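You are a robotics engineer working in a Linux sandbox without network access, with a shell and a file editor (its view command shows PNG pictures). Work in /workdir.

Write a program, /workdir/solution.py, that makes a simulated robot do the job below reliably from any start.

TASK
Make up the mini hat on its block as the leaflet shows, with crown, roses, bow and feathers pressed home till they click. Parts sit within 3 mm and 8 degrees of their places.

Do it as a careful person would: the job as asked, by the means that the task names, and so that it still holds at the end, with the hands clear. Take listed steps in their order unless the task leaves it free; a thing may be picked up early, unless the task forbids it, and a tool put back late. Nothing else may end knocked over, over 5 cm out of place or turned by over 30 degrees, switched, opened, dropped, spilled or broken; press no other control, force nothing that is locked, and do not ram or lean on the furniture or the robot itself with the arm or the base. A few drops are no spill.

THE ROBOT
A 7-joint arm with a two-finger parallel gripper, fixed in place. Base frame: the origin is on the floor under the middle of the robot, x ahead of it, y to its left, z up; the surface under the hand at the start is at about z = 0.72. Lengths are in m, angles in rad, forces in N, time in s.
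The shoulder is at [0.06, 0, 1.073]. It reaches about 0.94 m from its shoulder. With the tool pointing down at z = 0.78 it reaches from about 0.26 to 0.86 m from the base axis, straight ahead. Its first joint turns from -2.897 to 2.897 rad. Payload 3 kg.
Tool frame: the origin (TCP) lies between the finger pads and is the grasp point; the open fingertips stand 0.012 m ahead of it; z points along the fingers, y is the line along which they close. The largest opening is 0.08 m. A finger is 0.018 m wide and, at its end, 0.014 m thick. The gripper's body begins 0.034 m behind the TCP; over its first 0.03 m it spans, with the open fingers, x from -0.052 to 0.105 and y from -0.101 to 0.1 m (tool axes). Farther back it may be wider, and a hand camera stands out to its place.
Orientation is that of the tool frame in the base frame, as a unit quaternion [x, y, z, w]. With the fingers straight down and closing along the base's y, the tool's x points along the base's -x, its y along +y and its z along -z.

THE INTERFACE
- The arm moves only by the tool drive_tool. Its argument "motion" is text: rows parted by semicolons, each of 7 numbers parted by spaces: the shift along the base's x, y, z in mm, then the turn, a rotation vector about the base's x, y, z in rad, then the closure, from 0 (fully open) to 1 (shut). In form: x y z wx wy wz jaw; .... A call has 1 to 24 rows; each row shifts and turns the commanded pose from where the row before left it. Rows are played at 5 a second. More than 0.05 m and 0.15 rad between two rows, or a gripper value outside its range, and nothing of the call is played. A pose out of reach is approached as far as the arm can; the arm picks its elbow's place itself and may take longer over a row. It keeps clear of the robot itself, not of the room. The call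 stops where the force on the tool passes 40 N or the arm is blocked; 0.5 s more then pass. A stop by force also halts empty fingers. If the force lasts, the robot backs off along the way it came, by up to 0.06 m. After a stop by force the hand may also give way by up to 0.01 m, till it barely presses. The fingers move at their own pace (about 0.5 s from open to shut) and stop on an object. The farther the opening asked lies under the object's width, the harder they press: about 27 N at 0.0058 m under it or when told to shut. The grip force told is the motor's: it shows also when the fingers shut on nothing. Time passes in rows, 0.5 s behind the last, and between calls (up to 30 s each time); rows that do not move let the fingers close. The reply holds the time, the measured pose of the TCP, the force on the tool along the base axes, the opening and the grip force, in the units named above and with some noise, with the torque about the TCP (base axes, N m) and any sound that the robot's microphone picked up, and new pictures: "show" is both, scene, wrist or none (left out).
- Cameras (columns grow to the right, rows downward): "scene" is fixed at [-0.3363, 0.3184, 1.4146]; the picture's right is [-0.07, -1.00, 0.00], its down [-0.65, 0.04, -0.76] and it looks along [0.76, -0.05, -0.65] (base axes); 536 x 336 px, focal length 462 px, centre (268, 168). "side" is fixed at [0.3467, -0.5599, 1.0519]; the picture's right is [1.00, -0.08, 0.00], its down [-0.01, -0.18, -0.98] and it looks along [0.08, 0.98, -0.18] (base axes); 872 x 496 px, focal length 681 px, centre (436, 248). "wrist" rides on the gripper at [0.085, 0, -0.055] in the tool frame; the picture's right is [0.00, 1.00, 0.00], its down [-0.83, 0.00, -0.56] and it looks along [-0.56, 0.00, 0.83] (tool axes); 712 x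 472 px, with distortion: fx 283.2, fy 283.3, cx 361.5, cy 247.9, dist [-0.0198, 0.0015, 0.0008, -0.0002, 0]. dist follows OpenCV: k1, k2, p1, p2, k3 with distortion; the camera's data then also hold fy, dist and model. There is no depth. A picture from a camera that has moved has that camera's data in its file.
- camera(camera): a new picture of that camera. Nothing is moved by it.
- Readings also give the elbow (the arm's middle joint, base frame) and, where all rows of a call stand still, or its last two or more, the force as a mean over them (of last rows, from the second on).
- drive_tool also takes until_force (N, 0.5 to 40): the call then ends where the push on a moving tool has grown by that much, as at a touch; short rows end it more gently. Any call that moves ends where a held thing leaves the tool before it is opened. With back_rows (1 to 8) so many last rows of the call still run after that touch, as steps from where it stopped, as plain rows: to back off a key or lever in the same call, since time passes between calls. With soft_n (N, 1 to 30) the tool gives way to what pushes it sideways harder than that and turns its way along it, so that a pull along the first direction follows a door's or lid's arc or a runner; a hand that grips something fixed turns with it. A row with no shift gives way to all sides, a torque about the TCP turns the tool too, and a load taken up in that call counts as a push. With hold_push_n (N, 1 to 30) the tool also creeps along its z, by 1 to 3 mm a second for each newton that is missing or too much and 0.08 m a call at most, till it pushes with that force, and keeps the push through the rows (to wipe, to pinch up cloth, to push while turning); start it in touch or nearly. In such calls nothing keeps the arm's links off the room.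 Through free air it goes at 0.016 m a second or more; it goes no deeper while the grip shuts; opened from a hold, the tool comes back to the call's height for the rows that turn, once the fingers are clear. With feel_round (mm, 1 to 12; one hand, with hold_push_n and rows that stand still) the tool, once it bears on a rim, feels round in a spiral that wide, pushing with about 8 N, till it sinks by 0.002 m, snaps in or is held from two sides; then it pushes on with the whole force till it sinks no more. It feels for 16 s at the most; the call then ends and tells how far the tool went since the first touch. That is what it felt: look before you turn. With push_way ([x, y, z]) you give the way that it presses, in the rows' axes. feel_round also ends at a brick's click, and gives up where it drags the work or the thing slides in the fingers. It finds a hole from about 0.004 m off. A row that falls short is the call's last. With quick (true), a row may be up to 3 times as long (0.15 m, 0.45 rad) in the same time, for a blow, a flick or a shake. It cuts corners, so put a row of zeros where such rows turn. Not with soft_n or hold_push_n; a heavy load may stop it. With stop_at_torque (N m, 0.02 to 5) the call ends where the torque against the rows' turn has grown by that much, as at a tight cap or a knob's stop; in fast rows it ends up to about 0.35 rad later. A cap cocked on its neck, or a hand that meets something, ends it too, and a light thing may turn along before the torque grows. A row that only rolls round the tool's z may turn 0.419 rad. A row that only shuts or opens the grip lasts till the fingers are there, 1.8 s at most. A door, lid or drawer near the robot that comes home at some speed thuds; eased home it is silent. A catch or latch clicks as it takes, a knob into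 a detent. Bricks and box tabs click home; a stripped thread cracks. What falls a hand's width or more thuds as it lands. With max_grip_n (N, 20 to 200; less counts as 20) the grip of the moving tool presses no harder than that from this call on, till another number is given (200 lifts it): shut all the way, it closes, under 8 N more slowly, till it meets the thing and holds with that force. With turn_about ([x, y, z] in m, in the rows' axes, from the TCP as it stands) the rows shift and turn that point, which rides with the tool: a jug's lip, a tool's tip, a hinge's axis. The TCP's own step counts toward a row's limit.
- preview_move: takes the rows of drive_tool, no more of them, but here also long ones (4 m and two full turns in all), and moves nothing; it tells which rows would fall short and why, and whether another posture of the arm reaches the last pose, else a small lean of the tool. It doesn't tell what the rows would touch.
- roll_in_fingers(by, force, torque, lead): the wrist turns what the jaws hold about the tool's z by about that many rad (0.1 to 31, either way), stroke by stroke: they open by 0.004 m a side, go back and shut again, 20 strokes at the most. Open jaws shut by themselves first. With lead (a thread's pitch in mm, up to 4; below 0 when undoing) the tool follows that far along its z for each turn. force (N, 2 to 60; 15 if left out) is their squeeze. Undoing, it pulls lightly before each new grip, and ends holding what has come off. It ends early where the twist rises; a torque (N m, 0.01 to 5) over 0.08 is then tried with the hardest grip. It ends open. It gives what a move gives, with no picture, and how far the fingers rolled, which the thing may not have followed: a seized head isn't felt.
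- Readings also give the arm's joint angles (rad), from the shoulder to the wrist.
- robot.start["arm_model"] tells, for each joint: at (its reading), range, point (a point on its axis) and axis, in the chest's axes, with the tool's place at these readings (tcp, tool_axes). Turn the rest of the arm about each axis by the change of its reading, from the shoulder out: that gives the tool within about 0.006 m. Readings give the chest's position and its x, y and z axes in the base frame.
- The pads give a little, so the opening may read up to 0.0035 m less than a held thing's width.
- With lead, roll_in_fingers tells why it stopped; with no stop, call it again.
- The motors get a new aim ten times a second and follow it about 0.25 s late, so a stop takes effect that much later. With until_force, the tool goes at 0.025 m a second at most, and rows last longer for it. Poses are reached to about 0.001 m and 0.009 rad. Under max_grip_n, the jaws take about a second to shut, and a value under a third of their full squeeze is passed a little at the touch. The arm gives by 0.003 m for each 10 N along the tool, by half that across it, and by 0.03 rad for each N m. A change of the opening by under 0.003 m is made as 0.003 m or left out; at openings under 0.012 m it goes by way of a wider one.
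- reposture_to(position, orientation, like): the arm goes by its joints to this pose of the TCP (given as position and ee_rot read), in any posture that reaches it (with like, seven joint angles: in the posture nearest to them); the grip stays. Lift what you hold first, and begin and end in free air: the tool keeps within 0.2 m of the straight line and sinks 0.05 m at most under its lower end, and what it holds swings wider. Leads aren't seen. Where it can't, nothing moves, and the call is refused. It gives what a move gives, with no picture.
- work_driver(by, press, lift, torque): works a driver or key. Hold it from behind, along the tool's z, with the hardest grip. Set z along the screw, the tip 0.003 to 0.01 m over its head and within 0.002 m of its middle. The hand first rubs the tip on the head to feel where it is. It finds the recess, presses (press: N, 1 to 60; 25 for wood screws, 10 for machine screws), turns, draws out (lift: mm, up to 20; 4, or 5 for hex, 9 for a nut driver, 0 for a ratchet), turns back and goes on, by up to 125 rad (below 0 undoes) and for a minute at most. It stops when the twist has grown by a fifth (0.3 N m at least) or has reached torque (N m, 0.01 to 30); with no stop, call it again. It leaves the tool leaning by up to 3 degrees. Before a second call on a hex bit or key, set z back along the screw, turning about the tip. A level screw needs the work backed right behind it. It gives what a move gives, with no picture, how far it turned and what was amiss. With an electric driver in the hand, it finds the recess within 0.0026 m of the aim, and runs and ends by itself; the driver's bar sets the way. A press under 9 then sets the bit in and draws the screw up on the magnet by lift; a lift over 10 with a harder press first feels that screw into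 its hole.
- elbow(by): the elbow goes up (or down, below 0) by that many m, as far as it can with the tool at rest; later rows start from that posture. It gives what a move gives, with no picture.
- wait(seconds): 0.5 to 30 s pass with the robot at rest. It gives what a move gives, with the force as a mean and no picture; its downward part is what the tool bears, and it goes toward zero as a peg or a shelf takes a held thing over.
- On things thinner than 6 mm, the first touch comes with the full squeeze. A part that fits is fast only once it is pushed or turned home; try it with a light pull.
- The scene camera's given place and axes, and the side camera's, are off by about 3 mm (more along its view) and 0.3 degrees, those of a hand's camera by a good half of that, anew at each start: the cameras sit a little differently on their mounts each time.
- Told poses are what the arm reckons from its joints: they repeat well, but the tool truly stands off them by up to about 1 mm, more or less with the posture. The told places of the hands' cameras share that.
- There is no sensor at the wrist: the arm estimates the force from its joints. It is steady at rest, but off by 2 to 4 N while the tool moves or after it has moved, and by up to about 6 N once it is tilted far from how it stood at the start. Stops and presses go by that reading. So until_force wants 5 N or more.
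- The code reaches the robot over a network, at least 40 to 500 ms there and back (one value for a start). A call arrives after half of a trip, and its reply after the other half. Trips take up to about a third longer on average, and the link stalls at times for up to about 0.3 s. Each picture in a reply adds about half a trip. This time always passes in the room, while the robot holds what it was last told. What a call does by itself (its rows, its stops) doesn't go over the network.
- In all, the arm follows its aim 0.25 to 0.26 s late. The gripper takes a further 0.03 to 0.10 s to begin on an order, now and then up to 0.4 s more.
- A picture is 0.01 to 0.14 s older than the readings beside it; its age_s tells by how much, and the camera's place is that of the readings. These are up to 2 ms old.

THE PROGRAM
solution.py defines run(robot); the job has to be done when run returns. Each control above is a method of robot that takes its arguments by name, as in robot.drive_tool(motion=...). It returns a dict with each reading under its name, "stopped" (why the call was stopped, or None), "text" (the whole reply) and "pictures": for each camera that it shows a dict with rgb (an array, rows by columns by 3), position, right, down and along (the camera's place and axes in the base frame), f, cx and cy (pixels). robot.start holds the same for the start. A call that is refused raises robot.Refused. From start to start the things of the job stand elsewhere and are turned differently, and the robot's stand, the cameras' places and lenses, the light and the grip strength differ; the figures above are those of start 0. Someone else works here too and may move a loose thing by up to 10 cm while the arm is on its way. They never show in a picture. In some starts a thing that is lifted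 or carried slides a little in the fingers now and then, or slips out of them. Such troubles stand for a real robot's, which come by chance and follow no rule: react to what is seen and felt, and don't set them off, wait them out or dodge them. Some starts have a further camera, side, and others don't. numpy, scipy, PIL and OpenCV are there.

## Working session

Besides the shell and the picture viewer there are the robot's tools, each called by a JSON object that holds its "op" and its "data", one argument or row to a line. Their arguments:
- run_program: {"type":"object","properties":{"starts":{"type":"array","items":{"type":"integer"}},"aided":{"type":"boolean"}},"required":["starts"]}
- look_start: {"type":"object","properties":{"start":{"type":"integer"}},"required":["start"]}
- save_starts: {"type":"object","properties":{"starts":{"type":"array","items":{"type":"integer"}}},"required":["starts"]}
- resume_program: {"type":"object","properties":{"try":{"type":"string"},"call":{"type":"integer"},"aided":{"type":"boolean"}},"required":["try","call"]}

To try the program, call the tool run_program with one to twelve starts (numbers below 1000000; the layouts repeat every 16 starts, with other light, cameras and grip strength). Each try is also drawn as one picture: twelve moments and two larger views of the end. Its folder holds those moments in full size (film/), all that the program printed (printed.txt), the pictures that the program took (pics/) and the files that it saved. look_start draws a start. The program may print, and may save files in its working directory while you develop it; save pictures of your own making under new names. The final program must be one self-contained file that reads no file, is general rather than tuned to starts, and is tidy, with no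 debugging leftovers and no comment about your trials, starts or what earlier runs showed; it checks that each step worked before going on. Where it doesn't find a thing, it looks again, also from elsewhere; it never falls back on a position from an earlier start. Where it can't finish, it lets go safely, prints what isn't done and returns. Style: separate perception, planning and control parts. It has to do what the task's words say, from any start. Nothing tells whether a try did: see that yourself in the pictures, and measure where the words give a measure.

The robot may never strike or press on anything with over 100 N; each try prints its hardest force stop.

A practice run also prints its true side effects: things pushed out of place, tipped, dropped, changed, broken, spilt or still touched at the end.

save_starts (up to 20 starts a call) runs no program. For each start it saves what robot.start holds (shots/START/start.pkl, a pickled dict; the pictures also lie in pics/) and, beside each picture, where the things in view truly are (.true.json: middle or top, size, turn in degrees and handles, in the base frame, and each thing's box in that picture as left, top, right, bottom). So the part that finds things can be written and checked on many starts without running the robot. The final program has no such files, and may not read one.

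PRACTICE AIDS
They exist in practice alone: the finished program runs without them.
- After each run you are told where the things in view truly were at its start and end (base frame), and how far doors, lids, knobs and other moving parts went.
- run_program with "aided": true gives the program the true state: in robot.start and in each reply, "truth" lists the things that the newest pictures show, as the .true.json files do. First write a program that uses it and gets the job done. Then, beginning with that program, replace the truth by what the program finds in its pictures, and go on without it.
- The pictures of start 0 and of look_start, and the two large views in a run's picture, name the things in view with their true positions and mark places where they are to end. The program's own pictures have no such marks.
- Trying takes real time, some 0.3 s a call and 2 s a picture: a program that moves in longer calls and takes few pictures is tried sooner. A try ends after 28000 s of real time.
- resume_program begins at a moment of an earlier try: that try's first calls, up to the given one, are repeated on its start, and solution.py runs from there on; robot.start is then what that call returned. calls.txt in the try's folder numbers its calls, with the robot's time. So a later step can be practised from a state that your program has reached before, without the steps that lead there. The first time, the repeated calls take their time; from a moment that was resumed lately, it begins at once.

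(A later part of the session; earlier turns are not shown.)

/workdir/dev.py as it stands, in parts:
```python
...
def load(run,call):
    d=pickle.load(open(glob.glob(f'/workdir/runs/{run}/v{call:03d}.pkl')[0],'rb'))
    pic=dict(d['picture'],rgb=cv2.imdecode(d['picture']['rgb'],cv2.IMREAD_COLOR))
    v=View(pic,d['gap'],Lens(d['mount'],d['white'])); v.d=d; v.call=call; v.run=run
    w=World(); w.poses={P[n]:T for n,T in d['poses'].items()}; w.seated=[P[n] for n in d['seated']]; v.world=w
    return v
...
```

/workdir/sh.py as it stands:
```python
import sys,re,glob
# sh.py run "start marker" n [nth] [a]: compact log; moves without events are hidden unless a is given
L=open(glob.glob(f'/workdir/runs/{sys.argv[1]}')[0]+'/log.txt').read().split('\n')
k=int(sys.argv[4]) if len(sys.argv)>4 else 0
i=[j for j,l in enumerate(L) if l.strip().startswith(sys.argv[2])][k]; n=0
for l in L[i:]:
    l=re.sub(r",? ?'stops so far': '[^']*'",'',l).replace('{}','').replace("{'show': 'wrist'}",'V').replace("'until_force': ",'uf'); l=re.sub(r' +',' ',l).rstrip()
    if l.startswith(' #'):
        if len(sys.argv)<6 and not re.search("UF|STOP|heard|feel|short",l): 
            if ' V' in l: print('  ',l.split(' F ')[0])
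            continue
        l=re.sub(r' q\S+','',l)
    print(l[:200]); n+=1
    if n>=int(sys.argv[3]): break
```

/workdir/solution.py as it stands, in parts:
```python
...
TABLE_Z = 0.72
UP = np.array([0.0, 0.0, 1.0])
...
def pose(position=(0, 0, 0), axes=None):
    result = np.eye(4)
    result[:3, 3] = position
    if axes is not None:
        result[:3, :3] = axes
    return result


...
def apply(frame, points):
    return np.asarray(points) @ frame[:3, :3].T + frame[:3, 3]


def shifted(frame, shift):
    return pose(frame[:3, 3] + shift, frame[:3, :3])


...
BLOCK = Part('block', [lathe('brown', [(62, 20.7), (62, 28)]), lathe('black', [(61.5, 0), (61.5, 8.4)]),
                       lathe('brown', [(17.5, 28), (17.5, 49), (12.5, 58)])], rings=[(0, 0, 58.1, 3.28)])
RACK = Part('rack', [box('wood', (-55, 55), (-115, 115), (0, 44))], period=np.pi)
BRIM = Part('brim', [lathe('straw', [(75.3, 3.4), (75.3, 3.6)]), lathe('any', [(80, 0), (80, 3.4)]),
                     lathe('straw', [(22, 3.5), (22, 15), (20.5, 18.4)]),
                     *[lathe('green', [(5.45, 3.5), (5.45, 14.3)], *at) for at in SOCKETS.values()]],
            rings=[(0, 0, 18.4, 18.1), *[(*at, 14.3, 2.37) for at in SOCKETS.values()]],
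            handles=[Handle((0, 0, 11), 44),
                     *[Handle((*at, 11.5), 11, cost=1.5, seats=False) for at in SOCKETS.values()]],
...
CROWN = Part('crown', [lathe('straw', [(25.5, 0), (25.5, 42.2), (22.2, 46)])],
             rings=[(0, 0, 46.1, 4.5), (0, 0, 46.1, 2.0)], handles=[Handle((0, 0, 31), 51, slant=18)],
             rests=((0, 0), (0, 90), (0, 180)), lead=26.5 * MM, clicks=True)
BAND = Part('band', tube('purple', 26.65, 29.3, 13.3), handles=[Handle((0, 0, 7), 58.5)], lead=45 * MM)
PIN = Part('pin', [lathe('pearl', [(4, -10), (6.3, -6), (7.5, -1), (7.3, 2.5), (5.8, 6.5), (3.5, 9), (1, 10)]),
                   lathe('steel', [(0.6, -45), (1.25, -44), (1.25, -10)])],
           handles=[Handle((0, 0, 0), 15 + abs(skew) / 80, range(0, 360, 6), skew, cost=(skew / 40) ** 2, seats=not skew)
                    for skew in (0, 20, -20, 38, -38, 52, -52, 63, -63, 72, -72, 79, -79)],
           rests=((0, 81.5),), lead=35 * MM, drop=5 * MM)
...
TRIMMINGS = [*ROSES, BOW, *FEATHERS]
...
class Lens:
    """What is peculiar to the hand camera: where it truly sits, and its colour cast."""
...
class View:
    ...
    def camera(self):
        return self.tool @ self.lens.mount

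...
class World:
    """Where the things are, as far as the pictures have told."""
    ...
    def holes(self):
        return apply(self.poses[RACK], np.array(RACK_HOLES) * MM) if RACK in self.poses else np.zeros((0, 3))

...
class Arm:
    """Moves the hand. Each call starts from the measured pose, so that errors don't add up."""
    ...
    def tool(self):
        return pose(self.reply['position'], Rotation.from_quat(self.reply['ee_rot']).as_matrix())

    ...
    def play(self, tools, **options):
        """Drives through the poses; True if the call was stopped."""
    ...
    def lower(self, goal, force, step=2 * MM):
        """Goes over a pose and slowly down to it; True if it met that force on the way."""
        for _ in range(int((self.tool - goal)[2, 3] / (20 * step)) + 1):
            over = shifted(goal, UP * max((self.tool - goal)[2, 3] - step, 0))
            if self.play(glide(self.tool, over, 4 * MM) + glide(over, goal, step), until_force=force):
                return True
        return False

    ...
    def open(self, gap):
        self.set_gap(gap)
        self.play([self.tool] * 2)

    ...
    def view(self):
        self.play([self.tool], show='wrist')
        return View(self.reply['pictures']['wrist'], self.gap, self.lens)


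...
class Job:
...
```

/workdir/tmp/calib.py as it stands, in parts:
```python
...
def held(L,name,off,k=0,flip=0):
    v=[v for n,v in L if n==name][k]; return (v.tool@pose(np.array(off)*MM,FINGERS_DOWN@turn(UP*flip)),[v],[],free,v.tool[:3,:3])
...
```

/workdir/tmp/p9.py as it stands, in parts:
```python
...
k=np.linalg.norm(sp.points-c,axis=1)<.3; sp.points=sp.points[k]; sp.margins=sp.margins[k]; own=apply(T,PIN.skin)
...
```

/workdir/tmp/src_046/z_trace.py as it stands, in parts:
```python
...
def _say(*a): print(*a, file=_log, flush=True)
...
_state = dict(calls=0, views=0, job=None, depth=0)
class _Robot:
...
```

```bash
cd /workdir && python sh.py '050_start129*' '> stage' 90 3 | cut -c1-220; cat dev.py | head -80
```

```text
> stage left feather
 plan left feather cost 6.3 h[ 0. 2. 11.] grip [-4. 0. 8.] at [218.1 573.5 736.1 y75 l49] to [531.6 195.6 781.5 y107 l45] (0.8s)
> take left feather
    #467 1009s [218.3 573.7 786.1 y75 l49]
 confirm left feather True [231.6 565.2 726.2 y-120.5 t94.0] m0.45(s0.50 c0.81 n99) err(1.7 -0.3 -0.2) true y-121 t94 (0.1s)
    #474 1022s [218.8 572.5 765.8 y75 l49]
 held left feather m0.29(s0.37 c0.61 n73) d[-60.4 0.1 52.4] r[ 0. -0. -0.]; m0.41(s0.52 c0.63 n45) d[-0. -0. -0.1] r[ 0.2 0.4 -0.2]; err(1.8 -0.2 -1.4) true y-119 t91
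> set_down
    #478 1031s [532.0 196.2 806.3 y107 l45]
 held left feather m0.04(s0.09 c0.19 n159) d[57.4 0.7 56.4] r[ 0.1 -0. -0.1]; m0.43(s0.60 c0.52 n45) d[ 0.1 -0. -0. ] r[ 0.6 0.2 -0.6]; err(-0.1 0.3 -0.7) true y-152 t3
 #480 1037s [530.7 195.1 784.2 y107 l45] F [1.3, 0.9, 0.0] g10.7 {uf5} UF
 #483 1042s [532.2 195.4 785.6 y107 l45] F [1.0, 0.6, 2.0] g10.7 {uf5} UF
 #486 1047s [530.9 195.9 785.4 y107 l45] F [1.5, 0.2, 3.4] g10.7 {uf5} UF
 #489 1051s [530.8 197.0 785.7 y107 l45] F [1.8, 0.6, 3.5] g10.7 {uf5} UF
 #492 1056s [532.9 193.9 785.6 y108 l46] F [1.4, 0.6, 3.3] g10.7 {uf5} UF
 #495 1061s [532.9 196.8 785.6 y107 l46] F [2.1, 0.5, 2.0] g10.7 {uf5} UF
 #498 1065s [531.8 193.7 785.6 y107 l45] F [2.0, 1.9, 2.3] g10.7 {uf5} UF
 #501 1070s [528.6 196.8 785.7 y107 l45] F [2.3, 0.5, 2.6] g10.7 {uf5} UF
 #504 1075s [530.5 197.3 785.5 y107 l45] F [2.2, -0.2, 2.1] g10.7 {uf5} UF
 #507 1080s [534.1 194.2 785.6 y107 l45] F [1.8, 0.7, 2.5] g10.7 {uf5} UF
 find_hole [-1.6 -0.2 -0. ] (0.1s)
> release
> find left feather
> withdraw
    #521 1104s [454.2 170.5 939.7 y0 l0]
    #524 1109s [521.5 129.4 939.8 y78 l0]
    #527 1116s [470.1 249.2 939.8 y-77 l0]
 confirm rack True [569.3 287.9 720.0 y-46.3 t0.0] m0.60(s0.64 c0.88 n231) err(1.3 0.9 0.0) true y-46 t0 (0.2s)
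 search left feather [527.1 288.2 764.0 y136.9 t0.0] m0.10 (2.6s)
 find_again left feather False (25.7s)
    #531 1148s [508.0 253.6 911.9 y-0 l0]
    #534 1153s [579.7 219.2 911.8 y77 l0]
    #537 1160s [514.8 332.8 911.8 y-77 l0]
 confirm rack True [568.9 288.0 720.0 y-46.2 t0.0] m0.63(s0.67 c0.89 n236) err(0.9 1.0 0.0) true y-46 t0 (0.2s)
 search left feather [572.4 332.5 764.0 y131.8 t0.0] m0.13 (3.3s)
 find_again left feather False (33.1s)
    #541 1196s [380.4 377.6 919.3 y-0 l0]
    #544 1201s [460.6 371.5 919.4 y77 l0]
    #547 1208s [360.1 455.0 919.4 y-77 l0]
 search left feather [572.4 332.6 764.0 y70.9 t0.0] m0.07 (2.8s)
 find_again left feather False (23.7s)
> survey
    #551 1238s [473.1 182.1 1059.8 y-0 l0]
    #554 1241s [420.3 268.5 1060.0 y0 l0]
 #557 1245s [350.5 343.7 1059.9 y-0 l0] F [2.2, -0.2, 0.3] g16.8 V {'heard': 'thud'}
    #560 1248s [266.2 399.8 1060.2 y0 l0]
    #563 1252s [170.6 436.6 1059.9 y-0 l0]
    #566 1255s [70.2 449.6 1060.0 y0 l0]
    #569 1259s [-31.7 440.3 1060.0 y0 l0]
> withdraw
    #574 1265s [-44.9 509.6 1060.0 y-0 l28]
    #577 1269s [71.6 519.3 1060.0 y0 l28]
    #580 1272s [187.8 504.4 1060.2 y0 l28]
    #583 1276s [298.5 462.0 1060.2 y0 l28]
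    #586 1280s [395.7 397.1 1059.3 y-0 l28]
    #589 1283s [477.0 311.0 1059.7 y-0 l28]
> withdraw
    #594 1289s [536.1 209.1 1059.0 y-0 l28]
 search rack [570.0 288.6 720.0 y133.8 t0.0] m0.83 (3.3s)
    #598 1305s [509.4 254.2 911.8 y-0 l0]
    #601 1310s [581.3 218.6 911.6 y77 l0]
    #604 1316s [516.7 334.8 911.2 y-77 l0]
    #609 1328s [570.8 288.2 932.3 y180 l0]
 confirm rack True [568.8 287.6 720.0 y133.9 t0.0] m0.68(s0.71 c0.94 n334) err(0.8 0.6 0.0) true y-46 t0 (0.3s)
 search left feather [613.2 372.3 764.0 y-45.5 t0.0] m0.45 (3.2s)
 search right feather [572.4 332.7 764.0 y130.3 t0.0] m0.08 (2.3s)
 search right feather [572.4 333.4 764.0 y141.8 t0.0] m0.08 (2.4s)
 search pin [393.3 271.2 727.7 y22.5 t81.5] m0.59 (4.6s)
 plan left feather cost 0.7 h[ 3. 0. 52.] grip [0. 0. 0.] at [615.3 370.1 816.0 y-79 l0] to [377.9 418.8 814.9 y-1 l0] (0.1s)
> take left feather
    #614 1355s [615.0 370.1 865.6 y-79 l0]
 confirm left feather True [613.2 371.1 764.0 y-48.7 t0.0] m0.49(s0.64 c0.57 n112) err(1.0 -0.4 0.2) true y-46 t0 (0.1s)
    #621 1368s [615.2 369.0 846.0 y-82 l0]
 held left feather m0.01(s0.03 c0.04 n28) d[ 0. -0.2 40.1] r[ 0. 0. -0.]; m0.51(s0.59 c0.77 n39) d[-0. -0. -1.5] r[ 0.7 1.1 -0.2]; err(1.1 0.1 -0.3) true y-49 t0
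> line_up left feather
    #625 1376s [378.0 418.6 840.2 y-0 l0]
 held left feather m0.26(s0.38 c0.47 n35) d[-0. 0.1 10. ] r[-0.1 -0.1 0. ]; m0.60(s0.67 c0.80 n38) d[-0. 0. -0.1] r[ 0.2 -0.2 -0. ]; err(1.3 1.9 -0.1) true y52 t0
 confirm brim True [424.3 431.4 748.6 y52.7 t0.1] m0.58(s0.69 c0.70 n180) err(0.3 0.5 0.8) true y52 t0 (0.1s)
> insert left feather
 find_hole [-0.4 -0.1 -0. ] (0.0s)
 #629 1384s [376.6 418.3 814.0 y0 l0] F [1.5, -0.3, 3.5] g2.6 {uf8} UF {'heard': 'snap'}
> release
    #632 1389s [375.8 417.7 863.4 y0 l0]
 confirm_seated left feather True [375.5 415.2 763.3 y53.0 t0.1] off [ 0.7 -0.4 0.3] m0.54(s0.74 c0.53 n125) err(0.9 1.1 0.4) true y53 t0 (0.1s)
> mount right feather
> find right feather
    #636 1394s [507.8 253.5 911.7 y-0 l0]
    #639 1399s [580.5 218.8 911.4 y77 l0]
    #642 1406s [515.9 332.8 911.6 y-77 l0]
 confirm rack True [568.9 287.8 720.0 y-46.1 t0.0] m0.64(s0.66 c0.93 n248) err(0.9 0.8 0.0) true y-46 t0 (0.2s)
 search right feather [615.5 375.0 764.0 y-33.0 t0.0] m0.13 (2.8s)
 find_again right feather False (11.4s)
> withdraw
    #649 1430s [379.6 378.0 920.3 y0 l0]
    #652 1435s [458.3 370.6 920.4 y76 l0]
    #656 1443s [357.9 455.3 920.8 y-77 l0]
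 search right feather [529.6 290.5 764.0 y-90.1 t0.0] m0.05 (2.7s)
 find_again right feather True [333.8 336.4 726.2 y26.9 t94.0] err(1.5 -0.0 -1.2) true y27 t94 (10.6s)
 plan None (0.0s)
> stage right feather
 plan None (0.1s)
 plan None (0.2s)
> find right feather
    #660 1473s [284.2 314.5 894.6 y-0 l0]
    #663 1478s [363.6 313.7 894.5 y79 l0]
    #666 1485s [257.4 389.2 894.3 y-79 l0]
 search right feather [528.0 285.4 764.0 y60.7 t0.0] m0.05 (2.3s)
 find_again right feather True [335.7 336.5 726.2 y28.7 t94.0] err(2.3 -0.2 -1.2) true y27 t94 (8.8s)
!! right feather: the hand has no way to take it
> mount right feather
 plan None (0.0s)
> stage right feather
 plan None (0.1s)
 plan None (0.2s)
> find right feather
    #669 1512s [284.6 314.7 894.4 y-0 l0]
    #672 1517s [364.0 312.7 894.3 y79 l0]
    #675 1524s [258.0 388.8 894.4 y-78 l0]
 search right feather [483.0 246.3 764.0 y1.1 t0.0] m0.04 (4.2s)
 find_again right feather True [336.4 335.6 726.2 y29.2 t94.0] err(2.6 -1.2 -1.2) true y27 t94 (13.0s)
!! right feather: the hand has no way to take it
> mount right feather
 plan None (0.0s)
> stage right feather
 plan None (0.1s)
 plan None (0.2s)
> find right feather
    #678 1558s [285.3 312.9 894.2 y0 l0]
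    #681 1563s [365.4 311.5 894.3 y79 l0]
    #684 1570s [259.0 389.3 894.2 y-79 l0]
 search right feather [482.7 247.4 764.0 y30.5 t0.0] m0.04 (2.1s)
 find_again right feather True [335.3 336.5 726.2 y28.3 t94.0] err(2.1 -0.2 -1.2) true y27 t94 (13.1s)
!! right feather: the hand has no way to take it
> mount right feather
 plan None (0.0s)
> stage right feather
 plan None (0.1s)
 plan None (0.2s)
"""development helpers: loads the concatenated sources as a module"""
import glob,json,pickle,sys,time,types,os
import numpy as np, cv2
np.set_printoptions(precision=2,suppress=True,linewidth=170)
_src=''.join(open(f).read() for f in sorted(glob.glob('/workdir/src/[0-9]*.py')))
open('/workdir/tmp/cat.py','w').write(_src)
exec(compile(_src,'/workdir/tmp/cat.py','exec'))
def sheet(ims,cols,name='/workdir/tmp/a.png'):
    H=max(i.shape[0] for i in ims);W=max(i.shape[1] for i in ims)
    ims=[np.pad(i,((0,H-i.shape[0]),(0,W-i.shape[1]),(0,0))) for i in ims]
    while len(ims)%cols: ims.append(np.zeros_like(ims[0]))
    cv2.imwrite(name,np.vstack([np.hstack(ims[r:r+cols]) for r in range(0,len(ims),cols)]))
def raw_truth(s):
    th={}
    for f in glob.glob(f'/workdir/shots/{s}/pics/*.true.json'):
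        for t in json.load(open(f))['things']: th[(t['name'],tuple(t['centre']))]=t
    return list(th.values())
def true_poses(s):
    T=raw_truth(s%16); out={}
    for t in T:
        c=np.array(t['centre']); y=t['yaw']*DEG; n=t['name']
        for k,nm in (('block','hat block'),('brim','straw hat brim'),('crown','straw hat crown'),('band','hat band')):
            if n==nm: out[k]=upright([c[0],c[1],.72],y)
        if n=='pearl hatpin':
            a=heading(y+np.pi/2); out['pin']=pose([*(c-a*.0175)[:2],.7275],turn(UP*(y-np.pi/2))@turn([0,82*DEG,0]))
        if n=='hat bow':
            F=upright([c[0],c[1],.764],y); F=F@pose([-.03,.03,0]); out['rack']=shifted(F,-UP*.044)
            for k,(x,yy) in {'red rose':(30,-90),'yellow rose':(-30,-90),'pink rose':(-30,-30),'bow':(30,-30),'left feather':(-30,90),'right feather':(30,90)}.items(): out[k]=F@pose([x*MM,yy*MM,0])
    return out
def survey_data(s):
    return pickle.load(open(glob.glob(f'/workdir/runs/01[56]_start{s}/survey.pkl')[0],'rb'))
def gam(rgb,g=.65): return (255*(rgb[...,::-1]/255)**g).astype(np.uint8)
def overlay(view,uv,k=3,box=None,pad=15,cols=None):
    x0,y0,x1,y1=box if box else (max(0,int(uv[:,0].min()-pad)),max(0,int(uv[:,1].min()-pad)),int(uv[:,0].max()+pad),int(uv[:,1].max()+pad))
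    im=cv2.resize(gam(view.rgb[y0:y1,x0:x1]),None,fx=k,fy=k,interpolation=cv2.INTER_CUBIC)
    for i,p in enumerate(uv): cv2.circle(im,tuple(np.round(((p-[x0,y0])+.5)*k-.5).astype(int)),1,(0,255,0) if cols is None else cols[i],-1)
    return im
P={p.name:p for p in [BLOCK,RACK,BRIM,CROWN,BAND,PIN,*TRIMMINGS]}
def load(run,call):
    d=pickle.load(open(glob.glob(f'/workdir/runs/{run}/v{call:03d}.pkl')[0],'rb'))
    pic=dict(d['picture'],rgb=cv2.imdecode(d['picture']['rgb'],cv2.IMREAD_COLOR))
    v=View(pic,d['gap'],Lens(d['mount'],d['white'])); v.d=d; v.call=call; v.run=run
    w=World(); w.poses={P[n]:T for n,T in d['poses'].items()}; w.seated=[P[n] for n in d['seated']]; v.world=w
    return v
def calls(run): return sorted(int(os.path.basename(f)[1:-4]) for f in glob.glob(f'/workdir/runs/{run}/v*.pkl'))
def crop(v,part,T,size=330,others=(),dots=True,pad=12,g=.65):
    uv=v.project(apply(T,part.corners)); c=(uv.min(0)+uv.max(0))/2; h=np.ptp(uv,axis=0).max()/2+pad; k=size/(2*h)
    M=np.array([[k,0,-(c[0]-h)*k],[0,k,-(c[1]-h)*k]]); im=cv2.warpAffine(gam(v.rgb,g),M,(size,size),flags=cv2.INTER_CUBIC)
    if dots:
        for p in v.project(outline(part,T,v,others)[0]): cv2.circle(im,tuple(map(int,np.round(M@[*p,1]))),1,(0,255,0),-1)
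    cv2.putText(im,'%s %d'%(v.run[-3:],v.call),(2,12),0,.4,(0,0,255)); return im
RUNS={6:'020_start6',0:'021_start0',1:'021_start1',3:'021_start3',**{s:f'024_start{s}' for s in (2,4,5,7,8,9,10,11,12,13,14,15)}}
def survey_views(run):
    vs=[]
    for c in calls(run)[:18]:
        vs.append(load(run,c))
    return vs
def desc(T): y,l=tool_angles(T); return 'r%.2f y%d t%d'%(np.linalg.norm((T[:3,3]-SHOULDER)[:2]),(y-bearing(T[:3,3]))/DEG,np.linalg.norm(l)/DEG)
def world_of(s):
    W=pickle.load(open(f'/workdir/tmp/w{s}.pkl','rb')); w=World(); w.raised=W['raised']; w.poses={P[n]:T for n,T in true_poses(s).items()}; w.clutter=clutter_of(w.raised,w.skins())
    w.on_table=[p for k in (BLOCK,BRIM,CROWN,BAND,RACK) for p in apply(w.poses[k],k.corners)]
    return w
```

```bash
cd /workdir && cat src/t_jam.py src/t_stuck2.py; cat src/20_views.py src/30_fit.py
```

```text
def run(robot):
    d=Dev(robot); g=d.tool
    def tr():
        T=robot.camera(camera='wrist')['truth']
        d.say('    ',[(t['name'][:8],t['centre'],t['yaw'],t['tilt']) for t in T if 'trimm' in t['name'] or 'rose' in t['name'] and abs(t['centre'][0]-.46)<.01])
    tr(); d.grip(.036); tr(); d.grip(0,'close'); tr()
    d.by([0,0,.012],step=.002,until_force=5,tag='lift'); tr()
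    T=d.tool; y=0
    for k,a in enumerate((8,-8,8,-8,0)):
        d.rows([pose(T[:3,3]+UP*(k+.5)*.002,turn(UP*(a+y)/2*DEG)@T[:3,:3]),pose(T[:3,3]+UP*(k+1)*.002,turn(UP*a*DEG)@T[:3,:3])],'twist'); y=a; tr()
def run(robot):
    d=Dev(robot)
    def go(T,gap,**k):
        rows=[];a=d.tool
        for p in glide(a,T,.03)+[T]:
            rows.append(' '.join('%.5f'%v for v in [*(p[:3,3]-a[:3,3])*1000,*rotvec(p[:3,:3]@a[:3,:3].T),1-gap/80])); a=p
        r=d.last=robot.drive_tool(motion=';'.join(rows),**k); return r
    def truth(name): return [t for t in go(d.tool,d.last['finger_gap']*1000,show='wrist')['truth'] if name in t['name']][0]
    def scan(name,T0,gap,pitch,span):
        out=[]
        for yaw in np.arange(0,span,.6):
            go(pose(T0[:3,3],turn(UP*yaw*DEG)@T0[:3,:3]@turn((0,pitch*DEG,0))),gap); g=go(d.tool,0)['finger_gap']; r=go(d.tool,gap,show='wrist')
            t=[t for t in r['truth'] if name in t['name']][0]; y=apply(inverse(d.tool),np.array(t['centre']))[1]*1000
            out.append('%.1f:%.0f'%((tool_angles(d.tool)[0]/DEG-t['yaw'])%360,y))
            if abs(y)>3.5: out.append('STUCK'); break
        d.say(name,pitch,g,*out)
    def visit(c,z,gap,yaw):
        T=pose([c[0],c[1],z],tool_axes(bearing(c)+yaw)); U=d.tool.copy(); U[2,3]=.88; go(U,d.last['finger_gap']*1000); U=T.copy(); U[2,3]=.88; go(U,gap); go(U,gap); go(shifted(T,UP*.02),gap); go(T,gap); return T
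    scan('band',d.tool,70,0,16)


# ======================================================================================
# Perception: pictures of the hand camera
# ======================================================================================

CAMERA_PITCH = np.arctan2(85, 125)
CAMERA_MOUNT = pose((0.085, 0, -0.055), turn((0, -CAMERA_PITCH, 0)) @ turn(UP * np.pi / 2))

# Hue in the plane of log(R/G) and log(B/G) with its tolerance, least and greatest saturation.
COLOURS = {
    'brown': (-42, 10, 0.25, 0.75), 'straw': (-71, 8, 0.25, 0.8), 'wood': (-61, 6, 0.3, 1.1),
    'purple': (68, 16, 0.25, 1.3), 'blue': (128, 14, 0.3, 1.8), 'green': (-125, 20, 0.25, 1.3),
    'red': (0, 12, 0.55, 1.8), 'pink': (17, 16, 0.25, 0.62), 'yellow': (-80, 8, 0.55, 1.8),
    'brass': (-67, 7, 0.75, 2.2)}


@dataclass
class Lens:
    """What is peculiar to the hand camera: where it truly sits, and its colour cast."""
    mount: np.ndarray
    white: np.ndarray


class View:
    def __init__(self, picture, gap, lens):
        self.rgb, self.gap, self.lens = picture['rgb'], gap, lens
        axes = Rotation.from_matrix(np.array([picture[k] for k in ('right', 'down', 'along')]).T).as_matrix()
        self.tool = pose(picture['position'], axes) @ inverse(CAMERA_MOUNT)
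        self.focal = np.array([picture['f'], picture.get('fy', picture['f'])])
        self.centre = np.array([picture['cx'], picture['cy']]) - 0.5
        self.distortion = picture.get('dist', np.zeros(5))
        self.image = self.rgb.astype(np.float32)
        self.maps = {}

    @property
    def camera(self):
        return self.tool @ self.lens.mount

    def project(self, points):
        """Pixels of points; those behind the camera or far out of its field go off the picture."""
        local = apply(inverse(self.camera), points)
        depth = np.maximum(local[..., 2], 1e-4)
        x, y = np.clip(local[..., 0] / depth, -2, 2), np.clip(local[..., 1] / depth, -2, 2)
        k1, k2, p1, p2, k3 = self.distortion
        r = x * x + y * y
        gain = 1 + r * (k1 + r * (k2 + r * k3))
        bent = [x * gain + 2 * p1 * x * y + p2 * (r + 2 * x * x), y * gain + p1 * (r + 2 * y * y) + 2 * p2 * x * y]
        return np.stack(bent, -1) * self.focal + self.centre

    def pixel_rates(self, points, directions):
        """Pixels that each point moves along a direction of the picture, per m along the base axes."""
        camera = self.camera
        local = apply(inverse(camera), points)
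        slope = np.sum(directions * local[:, :2], 1) / local[:, 2]
        return np.c_[directions, -slope] @ camera[:3, :3].T * (self.focal[0] / local[:, 2:])

    def free(self):
        """1 where the picture shows something else than the fingers."""
        if 'free' not in self.maps:
            mask = np.ones(self.rgb.shape[:2], np.uint8)
            for low, high in finger_boxes(self.gap):
                corners = np.array(np.meshgrid(*zip(low - MM * np.array([1, 0, 0]), high))).reshape(3, -1).T
                self.blank(mask, apply(self.tool, corners))
            mask[int(self.project(apply(self.tool, (0.032, 0, -0.034)))[1]):] = 0
            mask[:2] = mask[-2:] = mask[:, :2] = mask[:, -2:] = 0
            self.maps['free'] = cv2.erode(mask, np.ones((3, 3))).astype(np.float32)
        return self.maps['free']

    def uncovered(self, things, floor=TABLE_Z):
        """1 where the picture shows neither the fingers nor a piece of the things that stands over the floor."""
        mask = self.free().copy()
        for corners in (apply(frame, piece.corners) for part, frame in things for piece in part.pieces):
            if corners[:, 2].max() > floor + 2 * MM:
                self.blank(mask, corners)
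        return mask

    def blank(self, mask, corners):
        cv2.fillConvexPoly(mask, cv2.convexHull(self.project(corners).round().astype(np.int32)), 0)

    def likeness(self, colour, pixels):
        """How well each of a table of pixels has that colour, from 0 to 1."""
        if colour not in self.maps:
            light = np.log(cv2.GaussianBlur(self.image, (0, 0), 0.9) + 4)
            tint = light[..., ::2] - light[..., 1:2] - self.lens.white.astype(np.float32)
            saturation = np.hypot(tint[..., 0], tint[..., 1])
            if colour in COLOURS:
                hue, tolerance, least, most = COLOURS[colour]
                off = wrap(np.arctan2(tint[..., 1], tint[..., 0]) - hue * DEG) / (tolerance * DEG)
                excess = np.log((saturation + 1e-6) / np.clip(saturation, least, most)) / 0.2
                result = np.exp(-0.5 * (off ** 4 / 2 + excess ** 2))
            else:
                result = np.exp(-0.5 * (saturation / 0.2) ** 4)
            if colour == 'pearl':
                # On the grey table it stands out by being lighter; elsewhere by having no colour.
                chequer = np.indices(result.shape).sum(0) % 2 * 255
                greys = np.where(result > 0.5, light[..., 1] * 45, chequer).astype(np.uint8)
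                lighter = np.maximum(light[..., 1] - cv2.medianBlur(greys, 61) / 45 - 0.04, 0)
                result *= np.minimum((lighter + np.maximum(0.4 - cv2.blur(result, (91, 91)), 0)) / 0.2, 1)
            self.maps[colour] = (result * 255).astype(np.uint8)
        return sample(self.maps[colour], pixels) / 255


def sample(image, pixels):
    """Values of a picture at a table of pixels; 0 outside of it."""
    return cv2.remap(image, pixels.astype(np.float32), None, cv2.INTER_LINEAR)


def edge_profiles(view, pixels, normals, reach):
    """Steps along the normals through the pixels, and the change of colour per pixel at each step."""
    steps = np.arange(-reach - 2, reach + 2.01, 0.5)
    line = pixels[:, None] + normals[:, None] * steps[:, None]
    along = normals[:, None, ::-1] * (1, -1)
    colours = sum(sample(view.image, line + along * k) for k in (-1, 0, 1)) / 3
    change = 2 * gaussian_filter1d(colours, 1.3, axis=1, order=1)
    change /= colours.mean((1, 2), keepdims=True) + 15
    clear = minimum_filter1d(sample(view.free(), line), 5, axis=1)
    return steps[4:-4], change[:, 4:-4], clear[:, 4:-4]


def nearest_edges(steps, strength, reach):
    """Place and strength of the most likely edge of each profile."""
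    inner = strength[:, 1:-1]
    peaks = inner * (inner >= strength[:, :-2]) * (inner > strength[:, 2:])
    best = np.argmax(np.sqrt(peaks) * np.exp(-0.5 * (steps[1:-1] / (0.7 * reach)) ** 2), axis=1)
    rows = np.arange(len(best))
    before, peak, after = (strength[rows, best + k] for k in range(3))
    fraction = np.clip(0.5 * (before - after) / np.minimum(before - 2 * peak + after, -1e-9), -1, 1)
    return steps[best + 1] + 0.5 * fraction, peaks[rows, best]


def calibrate(picture, gap):
    """The camera's colour cast from the light fingers, and its true place from the dark pads' edges."""
    lens = Lens(CAMERA_MOUNT.copy(), np.zeros(2))
    view = View(picture, gap, lens)
    shanks = np.array([[(11, side * (gap / 2 / MM + 16 + k), -20 - k) for k in range(-4, 5)] for side in (-1, 1)])
    light = np.log(sample(cv2.blur(view.image, (5, 5)), view.project(apply(view.tool, shanks * MM))) + 4)
    lens.white = np.median(light[..., ::2] - light[..., 1:2], axis=(0, 1)) + (0.02, 0.03)

    corners = np.array([(7.83, 3.85, 10.29), (7.83, 9.85, 10.29), (10.22, 8.74, -4.98),
                        (-6.8, 7.52, -6.65), (-6.8, 2.52, -6.65)]) * MM + (0, gap / 2, 0)
    points, outward = [], []
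    for side in (-1, 1):
        chain = apply(view.tool, corners * (1, side, 1))
        for start, end in zip(chain, chain[1:]):
            points.append(start + (end - start) * np.linspace(0.2, 0.8, 10)[:, None])
            across = unit(np.diff(view.project([start, end]), axis=0))[:, ::-1] * (side, -side)
            outward.append(np.repeat(across, 10, axis=0))
    points, outward = np.vstack(points), np.vstack(outward)
    view.maps['free'] = np.ones(view.rgb.shape[:2], np.float32)
    for reach in (20, 8, 3, 2):
        steps, change, _ = edge_profiles(view, view.project(points), outward, reach)
        strength = np.maximum(change.sum(2), 0)
        rates = -view.pixel_rates(points, outward) @ view.tool[:3, :3]
        if reach > 3:
            shift = best_guess(steps, np.sqrt(strength), rates, np.full(3, reach * 0.13 * MM))
        else:
            shift = robust_step(rates, *nearest_edges(steps, strength, reach), np.full(3, 5 * MM), np.zeros(3))
        lens.mount[:3, 3] += shift
    return lens


def best_guess(steps, evidence, rates, spread):
    """Of many random small moves, the one that brings the most outline points onto edges."""
    evidence = gaussian_filter1d(evidence, max(1.5, len(steps) / 30), axis=1)
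    evidence[:, [0, -1]] = evidence.mean() / 2
    generator, best = np.random.default_rng(0), np.zeros(len(spread))
    for scale in (1, 0.4, 0.15):
        moves = np.vstack([best, best + generator.normal(size=(400, len(spread))) * spread * scale])
        index = np.clip((moves @ rates.T - steps[0]) * 2 + 0.5, 0, len(steps) - 1).astype(int)
        merit = evidence[np.arange(len(rates)), index].mean(1)
        best = moves[np.argmax(merit * (1 - 0.015 * np.sum((moves / (spread + 1e-12)) ** 2, axis=1)))]
    return best


def robust_step(rates, offsets, strength, spread, gone):
    """Least-squares move onto the edges found, held back by what is known of the pose."""
    trust = strength / (strength + 0.04) * min(1, 60 / len(rates))
    scaled, move = rates * spread, np.zeros(len(spread))
    for width in (2, 1, 0.6, 0.6):
        weights = trust / (1 + ((scaled @ move - offsets) / width) ** 2) ** 2
        normal = (scaled.T * weights) @ scaled + np.eye(len(spread))
        move = np.linalg.solve(normal, scaled.T @ (weights * offsets) - gone / (spread + 1e-12))
    return move * spread


# ======================================================================================
# Perception: fitting a part's outline to pictures
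# ======================================================================================

@dataclass
class Fit:
    pose: np.ndarray
    support: float = 0.0    # share of the outline that lies on edges
    colour: float = 0.0     # how well the colours within the outline agree
    seen: int = 0           # outline points in sight

    def merit(self):
        return self.support * np.sqrt(self.colour) * min(1, self.seen / 25)


def spread(x=0.0, y=0.0, z=0.0, about_x=0.0, about_y=0.0, about_z=0.0):
    """How far a pose may be off, from mm and degrees."""
    return np.array([x * MM, y * MM, z * MM, about_x * DEG, about_y * DEG, about_z * DEG])


def trace(points, pixels):
    """Evenly spaced points of a closed line, and its outward normals in the picture."""
    sides = np.roll(pixels, -1, axis=0) - pixels
    ends = np.cumsum(np.linalg.norm(sides, axis=1))
    count = int(np.clip(ends[-1] / 3, 8, 90))
    at = (np.arange(count) + 0.5) * ends[-1] / count
    index = np.minimum(np.searchsorted(ends, at), len(ends) - 1)
    back = ((ends[index] - at) / np.maximum(np.linalg.norm(sides[index], axis=1), 1e-9))[:, None]
    clockwise = np.sign(np.sum(pixels[:, 0] * sides[:, 1] - pixels[:, 1] * sides[:, 0]))
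    return (points[index] * back + points[(index + 1) % len(points)] * (1 - back),
            unit(sides[index, ::-1] * (1, -1)) * clockwise)


def outline(part, frame, view, others=()):
    """Visible outline of a part: points in the base frame, normals and colours ('' for rings)."""
    eye = apply(inverse(frame), view.camera[:3, 3])
    lines = []
    for piece in part.pieces:
        pixels = view.project(apply(frame, piece.corners))
        rim = cv2.convexHull(pixels.astype(np.float32), returnPoints=False)[:, 0]
        lines.append((*trace(piece.corners[rim], pixels[rim]), piece.colour))
    for ring in part.rings:
        points = circle(*ring, 96) * MM
        if eye[2] > points[0, 2]:
            lines.append((*trace(points, view.project(apply(frame, points))), ''))
    points = apply(frame, np.vstack([line[0] for line in lines]))
    normals = np.vstack([line[1] for line in lines])
    colours = np.concatenate([[line[2]] * len(line[0]) for line in lines])

    rates = view.pixel_rates(points, normals)
    beside = points + (colours != '')[:, None] * rates / np.maximum(np.sum(rates ** 2, 1, keepdims=True), 1)
    beside = apply(inverse(frame), beside)
    front = 1 - 0.7 * MM / np.linalg.norm(beside - eye, axis=1)
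    shown = sample(view.free(), view.project(points)[None])[0] > 0.99
    for piece in part.pieces:
        entry = piece.entry(eye, beside)
        shown &= (entry > front) & (np.isinf(entry) | (colours != piece.colour))
    for other, other_frame in others:
        eye, ends = apply(inverse(other_frame), view.camera[:3, 3]), apply(inverse(other_frame), points)
        if np.linalg.norm(np.cross(unit(ends - eye), other.middle - eye), axis=1).min() < other.radius + MM:
            for piece in other.pieces:
                shown &= piece.entry(eye, ends, 0.5 * MM) > front - 0.005
    return points[shown], normals[shown], colours[shown]


def colour_profiles(view, pixels, normals, colours, steps):
    """Likeness to the outline's colour just inside and just outside of each step."""
    inside, outside = np.ones((2, len(pixels), len(steps)))
    for colour in set(colours) - {'', 'any'}:
        rows = colours == colour
        for result, offset in ((inside, -1.5), (outside, 2.5)):
            line = pixels[rows, None] + normals[rows, None] * (steps + offset)[:, None]
            result[rows] = view.likeness(colour, line)
    return inside, outside


def fit(part, start, views, doubt, others=(), axes=np.eye(3), pivot=None):
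    """The pose near start at which the part's outline best matches the views.

    doubt is the spread of the shifts along and the turns about the given axes through the pivot.
    """
    pivot = part.middle if pivot is None else pivot
    frame, gone, result = start, np.zeros(6), Fit(start)
    for reach in (None, 3, 2, 1.5):
        centre = apply(frame, pivot)
        lines = [(view, *outline(part, frame, view, others)) for view in views]
        lines = [line for line in lines if len(line[1]) > 2]
        if not lines:
            return Fit(start)
        rates = []
        for view, points, normals, _ in lines:
            shifts = view.pixel_rates(points, normals)
            rates.append(np.c_[shifts @ axes, np.cross(points - centre, shifts) @ axes])
        rates = np.vstack(rates)
        wide = reach or int(np.clip(2.5 * np.linalg.norm(rates * doubt, axis=1).mean() + 3, 4, 45))
        profiles = []
        for view, points, normals, colours in lines:
            pixels = view.project(points)
            steps, change, clear = edge_profiles(view, pixels, normals, wide)
            profiles.append([np.linalg.norm(change, axis=2) * (clear > 0.5),
                             *colour_profiles(view, pixels, normals, colours, steps)])
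        strength, inside, outside = np.concatenate(profiles, axis=1)
        if reach is None:
            evidence = strength / (strength + 0.08) * (0.25 + inside * (1 - 0.6 * outside))
            move = best_guess(steps, evidence, rates, doubt)
        else:
            offsets, peaks = nearest_edges(steps, strength * (0.5 + 0.5 * inside), reach)
            move = robust_step(rates, offsets, peaks, doubt, gone)
            on_edge = np.exp(-0.5 * ((rates @ move - offsets) / 0.8) ** 2) * peaks ** 2 / (peaks ** 2 + 0.025 ** 2)
            coloured = ~np.isin(np.concatenate([line[3] for line in lines]), ('', 'any'))
            result = Fit(start, on_edge.mean(), np.sum(inside[coloured, len(steps) // 2 - 1]) / max(coloured.sum(), 1),
                         len(rates))
        gone = gone + move
        frame = pose(centre + axes @ move[:3], turn(axes @ move[3:])) @ pose(-centre) @ frame
    result.pose = frame
    return result
```

```bash
cd /workdir && for s in 141 136 128 131; do echo == $s; grep -n '!!' runs/050_start$s*/log.txt | head -12; done; grep -h find_hole runs/04[789]*/log.txt | wc -l; grep -h -B12 find_hole runs/04[789]*/log.txt | grep -c "until_force': 5} UF"
```

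```text
== 141
187:!! DROP red rose at 0.69 [536.5 239.4 831.9 y32 l1]
190:!! red rose: it slipped out of the fingers
496:!! DROP right feather at 0.59 [608.6 345.4 866.1 y-24 l0]
499:!! right feather: it slipped out of the fingers
627:!! right feather: the hand has no way to take it
644:!! right feather: the hand has no way to take it
658:!! right feather: the fingers missed it
689:!! right feather: the hand has no way to take it
713:!! right feather: the hand has no way to take it
730:!! right feather: the hand has no way to take it
733:!! Stopped: gave up on the right feather. Not done: right feather, pin
== 136
117:!! crown: it slipped out of the fingers
240:!! DROP pink rose at 0.45 [506.8 253.9 830.8 y51 l0]
243:!! pink rose: it slipped out of the fingers
412:!! DROP left feather at 0.31 [568.3 315.2 886.0 y-55 l0]
415:!! left feather: it slipped out of the fingers
606:!! left feather: the fingers met something on the way down
681:!! right feather: the hand has no way to take it
700:!! right feather: the hand has no way to take it
723:!! right feather: the hand has no way to take it
743:!! right feather: the hand has no way to take it
762:!! right feather: the hand has no way to take it
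782:!! right feather: the hand has no way to take it
== 128
167:!! DROP red rose at 0.25 [507.2 120.1 831.3 y-34 l5]
170:!! red rose: it slipped out of the fingers
509:!! DROP right feather at 0.88 [409.0 262.2 866.8 y4 l1]
512:!! right feather: it slipped out of the fingers
793:!! right feather: the hand has no way to take it
== 131
164:!! DROP red rose at 0.37 [484.8 141.6 830.5 y15 l0]
167:!! red rose: it slipped out of the fingers
342:!! DROP left feather at 0.84 [425.7 285.9 887.4 y-11 l1]
345:!! left feather: it slipped out of the fingers
504:!! left feather: its tip did not find the hole
556:!! right feather: the hand has no way to take it
571:!! right feather: the hand has no way to take it
586:!! right feather: the hand has no way to take it
601:!! right feather: the hand has no way to take it
616:!! right feather: the hand has no way to take it
631:!! right feather: the hand has no way to take it
646:!! right feather: the hand has no way to take it
125
34
```

```bash
cd /workdir && cat src/t_dev.py src/t_48.py src/t_hand.py ed.py; sed -n '340,350p' runs/050_start129/calls.txt | cut -c1-200
```

```text
import pickle
class Dev:
    def __init__(s, robot):
        s.r=robot; s.last=robot.start; s.aim=s.tool; s.jaw=0.0 if robot.start['finger_gap']>.078 else (1.0 if robot.start['finger_force']>5 else 1-robot.start['finger_gap']/.08); s.log=open('log.txt','w'); s.S=[]
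    @property
    def tool(s): return pose(s.last['position'],Rotation.from_quat(s.last['ee_rot']).as_matrix())
    def say(s,*a): print(*a,file=s.log,flush=True)
    def rows(s,poses,tag='',**k):
        out=[];a=s.aim
        for p in poses:
            out.append(' '.join('%.5f'%v for v in [*(p[:3,3]-a[:3,3])*1000,*rotvec(p[:3,:3]@a[:3,:3].T),s.jaw])); a=p
        s.aim=a
        while out:
            s.last=s.r.drive_tool(motion=';'.join(out[:24]),**k); out=out[24:]
            if s.last['stopped']: break
        if s.last['stopped'] or 'hold_push_n' in k or 'soft_n' in k: s.aim=s.tool
        r=s.last
        ex={k:v for k,v in r.items() if not k.startswith(('joints allow','stopped in','mean')) and k not in('t','position','ee_rot','ft_force','ft_torque','finger_gap','finger_force','joint angles','elbow','chest position','chest axes','stopped','text','pictures','truth')}
        s.say(tag,'t',r['t'],'p',r['position'],'F',r['ft_force'],'T',r['ft_torque'],'gap',r['finger_gap'],r['finger_force'],'q',r['joint angles'],(r['stopped'] or '')[:150].replace('the force on the tool changed by as much as was asked; the commanded pose now lies on the row\'s line, as far along as the tool got','UF'),ex or '')
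        return r
    def go(s,T,step=.045,tag='',hold=0,**k): return s.rows(glide(s.aim,T,step)+[T]*hold,tag,**k)
    def by(s,d,step=.045,tag='',**k): return s.go(shifted(s.aim,np.array(d,float)),step,tag,**k)
    def grip(s,w,tag='grip',**k): s.jaw=float(np.clip(1-w/.08,0,1)); return s.rows([s.aim]*2,tag,**k)
    def pic(s,name,truth=False):
        r=s.r.camera(camera='wrist'); s.S.append((name,r['pictures']['wrist'],s.last['position'],s.last['ee_rot'],s.last['finger_gap'],r.get('truth')))
        pickle.dump(s.S,open('close.pkl','wb'))
    def truth(s,*names):
        T=s.r.camera(camera='scene').get('truth',[])+s.r.camera(camera='wrist').get('truth',[])
        T=list({(t['name'],tuple(t['centre'])):t for t in T}.values())
        for t in T:
            if any(n in t['name'] for n in names): s.say('   truth',t['name'],t['centre'],t['yaw'],t['tilt'])
        return T
    def over(s,T,z=.9,tag='over'):
        s.by([0,0,max(0,z-s.aim[2,3])],tag='up'); U=T.copy(); U[2,3]=z; s.go(U,tag=tag)
def run(robot):
    print(robot.start['position'], robot.start['joint angles'], robot.start['elbow'])
    for k in range(7):
        r = robot.drive_tool(motion='0 0 -2 0 0 0 1; 0 0 -2 0 0 0 1', until_force=8)
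        print(r['position'], r['ee_rot'], r['ft_force'], r['ft_torque'], r['stopped'], r['joint angles'])
    r = robot.drive_tool(motion='0 0 0 0 0 0 1', show='both')
def run(robot):
    d=Dev(robot); S=[]
    c=robot.start['pictures']['side']['position']
    p=np.array([.38,-.22,.99]); a=np.arctan2(*(p-c)[1::-1])-np.pi/2
    d.go(pose([.42,-.1,1.03],tool_axes(a)))
    for yaw,z,gap in ((a,.99,.08),(a+np.pi/2,.99,.08),(a+np.pi/2,.99,.02),(a-np.pi/2+.3,.99,.02),(a+np.pi/4,1.12,.02)):
        d.jaw=1-gap/.08; d.go(pose([*p[:2],z],tool_axes(yaw)),hold=3)
        S.append((robot.camera(camera='side')['pictures']['side'],d.tool,gap))
    pickle.dump(S,open('hand.pkl','wb'))
def sub(name,*pairs):
    import glob
    p=glob.glob(f'/workdir/src/{name}*.py')[0]; s=open(p).read()
    for a,b in zip(pairs[::2],pairs[1::2]):
        assert s.count(a)==1,(s.count(a),a); s=s.replace(a,b)
    open(p,'w').write(s)
def between(name,a,b,new):
    import glob
    p=glob.glob(f'/workdir/src/{name}*.py')[0]; s=open(p).read()
    i=s.index(a); j=s.index(b,i) if b else len(s); open(p,'w').write(s[:i]+new+s[j:])
340 727.3 s drive_tool
341 729.7 s drive_tool
342 734.3 s drive_tool
343 735.6 s drive_tool
344 736.9 s drive_tool
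345 739.4 s drive_tool
346 742.3 s drive_tool
347 743.5 s drive_tool
348 745.0 s drive_tool
349 747.0 s drive_tool
350 748.2 s drive_tool
```

```bash
cd /workdir && cat > res.py <<'EOF'
# res.py RUN CALL test.py : builds solution.py = sources + trace + restored(robot) + test
import sys,glob,pickle,base64,subprocess
import numpy as np
run,call,test=sys.argv[1],int(sys.argv[2]),sys.argv[3]
D=glob.glob(f'/workdir/runs/{run}')[0]
d=pickle.load(open(f'{D}/v{call:03d}.pkl','rb')); W=pickle.load(open(f'{D}/world.pkl','rb'))
st={k:d[k] for k in ('mount','white','poses','seated','held','in_hand','handle')}
st['raised']=W['raised'].astype(np.float32); st['clutter']=W['clutter'].astype(np.float32)
blob=base64.b64encode(pickle.dumps(st)).decode()
s=''.join(open(f).read() for f in sorted(glob.glob('/workdir/src/[0-9]*.py')))+open('/workdir/src/z_trace.py').read()
s+=f'''
import base64 as _b64
_ST=_pk.loads(_b64.b64decode("{blob}"))
_P={{p.name:p for p in [BLOCK,RACK,BRIM,CROWN,BAND,PIN,*TRIMMINGS]}}
_state['cap']=1e9; _state['calls']={call}
def restored(robot):
    j=Job.__new__(Job); _state['job']=j
    a=j.arm=Arm.__new__(Arm); a.robot=_Robot(robot); a.reply=robot.start; a.lens=Lens(_ST['mount'],_ST['white']); a.clicked=False
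    w=j.world=World(); w.poses={{_P[n]:T for n,T in _ST['poses'].items()}}; w.seated=[_P[n] for n in _ST['seated']]
    w.raised=_ST['raised'].astype(float); w.clutter=_ST['clutter'].astype(float)
    w.on_table=[p for k in (BLOCK,RACK) for p in apply(w.poses[k],k.corners)]+_ST.get('on_table',[])
    j.middle=w.poses[BLOCK][:3,3]*(1,1,0)+UP*TABLE_Z; j.held=_ST['held'] and _P[_ST['held']]; j.in_hand=_ST['in_hand']
    j.handle=j.held and j.held.handles[_ST['handle']]; j.origin=None; j.banned=[]; j.leeway=0.0
    a.jaw=1.0 if j.held else 1-a.gap/.08; a.least_gap=.5*a.gap if j.held else 0.0
    import builtins
    globals()['print'] = lambda *a, **k: builtins.print(*a, **k) if k else (builtins.print(*a), _say('!!', *a))
    return j
def truth_of(j,name):
    T=j.arm.robot._r.camera(camera='wrist').get('truth') or []
    return [(np.round(np.array(t['centre'])*1000,1).tolist(),t['yaw'],t['tilt']) for t in T if name in t['name']]
'''+open(test).read()
open('/workdir/solution.py','w').write(s)
subprocess.run('python -m py_compile /workdir/solution.py',shell=True)
EOF
cat > tmp/e1.py <<'EOF'
def run(robot):
    j=restored(robot); arm=j.arm; part=j.held
    start=arm.tool
    _say(truth_of(j,'feather'), truth_of(j,'trimm'))
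    hole=min(j.world.holes(),key=lambda h:np.linalg.norm(h-(start@j.in_hand)[:3,3]))
    _say('hole',hole*1000,'tip',apply(start@j.in_hand,(0,0,-.009))*1000)
    mouth=shifted(start,hole-apply(start@j.in_hand,(0,0,-.009)))
    arm.lower(shifted(mouth,UP*.003),5,.004)
    for f in (5,7,9,12):
        arm.lower(shifted(pose([*arm.tool[:2,3],mouth[2,3]],mouth[:3,:3]),-UP*.0065),f,.0015)
        _say(truth_of(j,'feather'))
    arm.play([arm.tool]*3,hold_push_n=8,feel_round=4,push_way=[0,0,-1])
    _say(arm.reply['text'][:900]); _say(truth_of(j,'feather'))
    arm.view()
EOF
python res.py 050_start129 344 tmp/e1.py
```

```text
(no output)
```

{"op": "resume_program", "data": {
  "try": "050_start129",
  "call": 344,
  "aided": true
}}

```text
start 129: the program ran to its end; ended at 759 s after 14 calls; force stops 0; side effects: ht plume is still touched; picture: runs/051_start129/film.png
truly, at the start (base frame, m): hat block middle [0.425, 0.431, 0.749], turned -3.0 degrees; straw hat brim middle [0.207, 0.518, 0.729], turned 65.0 degrees; hat band middle [0.281, 0.736, 0.726], turned -78.0 degrees; pearl hatpin middle [0.376, 0.264, 0.725], turned 114.0 degrees; straw hat crown middle [0.309, 0.311, 0.743], turned 33.0 degrees; hat feather middle [0.617, 0.365, 0.799], turned -46.0 degrees; hat rose middle [0.523, 0.203, 0.769], turned -46.0 degrees; hat rose middle [0.525, 0.287, 0.769], turned -46.0 degrees; hat rose middle [0.482, 0.246, 0.769], turned -46.0 degrees; hat bow middle [0.566, 0.244, 0.768], turned -46.0 degrees; hat feather middle [0.658, 0.322, 0.799], turned -46.0 degrees; trimmings block middle [0.567, 0.286, 0.742], turned -46.0 degrees; little balloon middle [0.003, 0.654, 0.763], turned -45.0 degrees; mini hat leaflet middle [0.559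, 0.621, 0.853], turned -46.0 degrees; little balloon middle [0.046, 0.697, 0.763], turned -45.0 degrees
truly, at the end (base frame, m): hat block middle [0.425, 0.431, 0.749], turned -3.0 degrees; straw hat brim middle [0.424, 0.431, 0.757], turned 52.0 degrees; hat band middle [0.425, 0.431, 0.759], turned -161.0 degrees; pearl hatpin middle [0.376, 0.264, 0.725], turned 114.0 degrees; straw hat crown middle [0.424, 0.431, 0.775], turned 115.0 degrees; hat feather middle [0.617, 0.367, 0.799], turned -47.0 degrees; hat rose middle [0.404, 0.383, 0.767], turned 52.0 degrees; hat rose middle [0.448, 0.384, 0.767], turned 52.0 degrees; hat rose middle [0.475, 0.419, 0.767], turned 112.0 degrees; hat bow middle [0.466, 0.462, 0.766], turned -129.0 degrees; hat feather middle [0.516, 0.201, 0.802], turned -153.0 degrees; trimmings block middle [0.567, 0.289, 0.742], turned -47.0 degrees; mini hat leaflet middle [0.559, 0.621, 0.853], turned -46.0 degrees
```

```bash
cd /workdir && cat runs/051_start129/log.txt | cut -c1-600
```

```text
[([617.0, 366.0, 799.0], -46.0, 0), ([521.0, 198.0, 829.0], -152.0, 3)] [([568.0, 287.0, 742.0], -46.0, 0)]
hole [524.61163099 203.90369093 764.        ] tip [524.68099556 204.33809005 784.21307854]
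   #345 741s [531.6 195.8 788.5 y107 l45] F [0.8, 0.9, 1.9] g10.7 q0.76  {'until_force': 5}  
   #346 743s [531.8 195.7 785.2 y108 l45] F [1.3, 1.6, 2.3] g10.7 q0.76  {'until_force': 5} UF 
[([617.0, 366.0, 799.0], -46.0, 0), ([520.0, 198.0, 808.0], -152.0, 3)]
   #347 745s [531.7 195.6 785.2 y108 l45] F [0.5, 1.2, 3.1] g10.7 q0.76  {'until_force': 7} UF 
[([617.0, 366.0, 799.0], -46.0, 0), ([520.0, 198.0, 808.0], -152.0, 3)]
   #348 748s [531.8 195.5 785.2 y108 l45] F [2.1, 0.8, 2.3] g10.7 q0.76  {'until_force': 9} UF 
[([617.0, 366.0, 799.0], -46.0, 0), ([520.0, 198.0, 808.0], -152.0, 3)]
   #349 750s [531.8 195.5 785.2 y108 l45] F [1.0, 0.0, 2.2] g10.7 q0.76  {'until_force': 12} UF 
[([617.0, 366.0, 799.0], -46.0, 0), ([520.0, 198.0, 808.0], -152.0, 3)]
   #350 757s [528.0 198.5 779.3 y107 l45] F [1.4, 1.2, 2.4] g10.7 q0.76  {'hold_push_n': 8, 'feel_round': 4, 'push_way': [0, 0, -1]} STOP stopped in row 3: it sank and bears again, or is held from two sides; the commanded pose is now the measured one {'the tool went since the first touch': [-0.0039, 0.0029, -0.006]}
t: 756.6
position: [0.528, 0.1985, 0.7793]
ee_rot: [0.838, -0.389, -0.348, -0.158]
ft_force: [1.4, 1.2, 2.4]
mean force: [0.54, 0.7, 8.02]
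ft_torque: [-0.29, 0.23, 0.4]
finger_gap: 0.0107
finger_force: 36.0
joint angles: [-0.548, 0.831, 0.756, 2.068, 0.143, 0.876, -2.241]
elbow: [0.3231, -0.094, 1.2419]
joints allow a turn about the tool's z of: [4.712, -2.094]
the tool went since the first touch: [-0.0039, 0.0029, -0.006]
chest position: [-0.0, 0.0, 1.0732]
chest axes: [[1.0, 0.0, 0.0], [0.0, 1.0, 0.0], [0.0, 0.0, 1.0]]
stopped in row 3: it sank and bears again, or is held from two sides; the commanded pose is now the measured one
[([617.0, 367.0, 799.0], -47.0, 0), ([516.0, 201.0, 802.0], -153.0, 2)]
   #351 758s [528.0 198.4 779.3 y107 l45] F [1.3, 0.6, 2.3] g10.7 q0.76  {'show': 'wrist'}  
```

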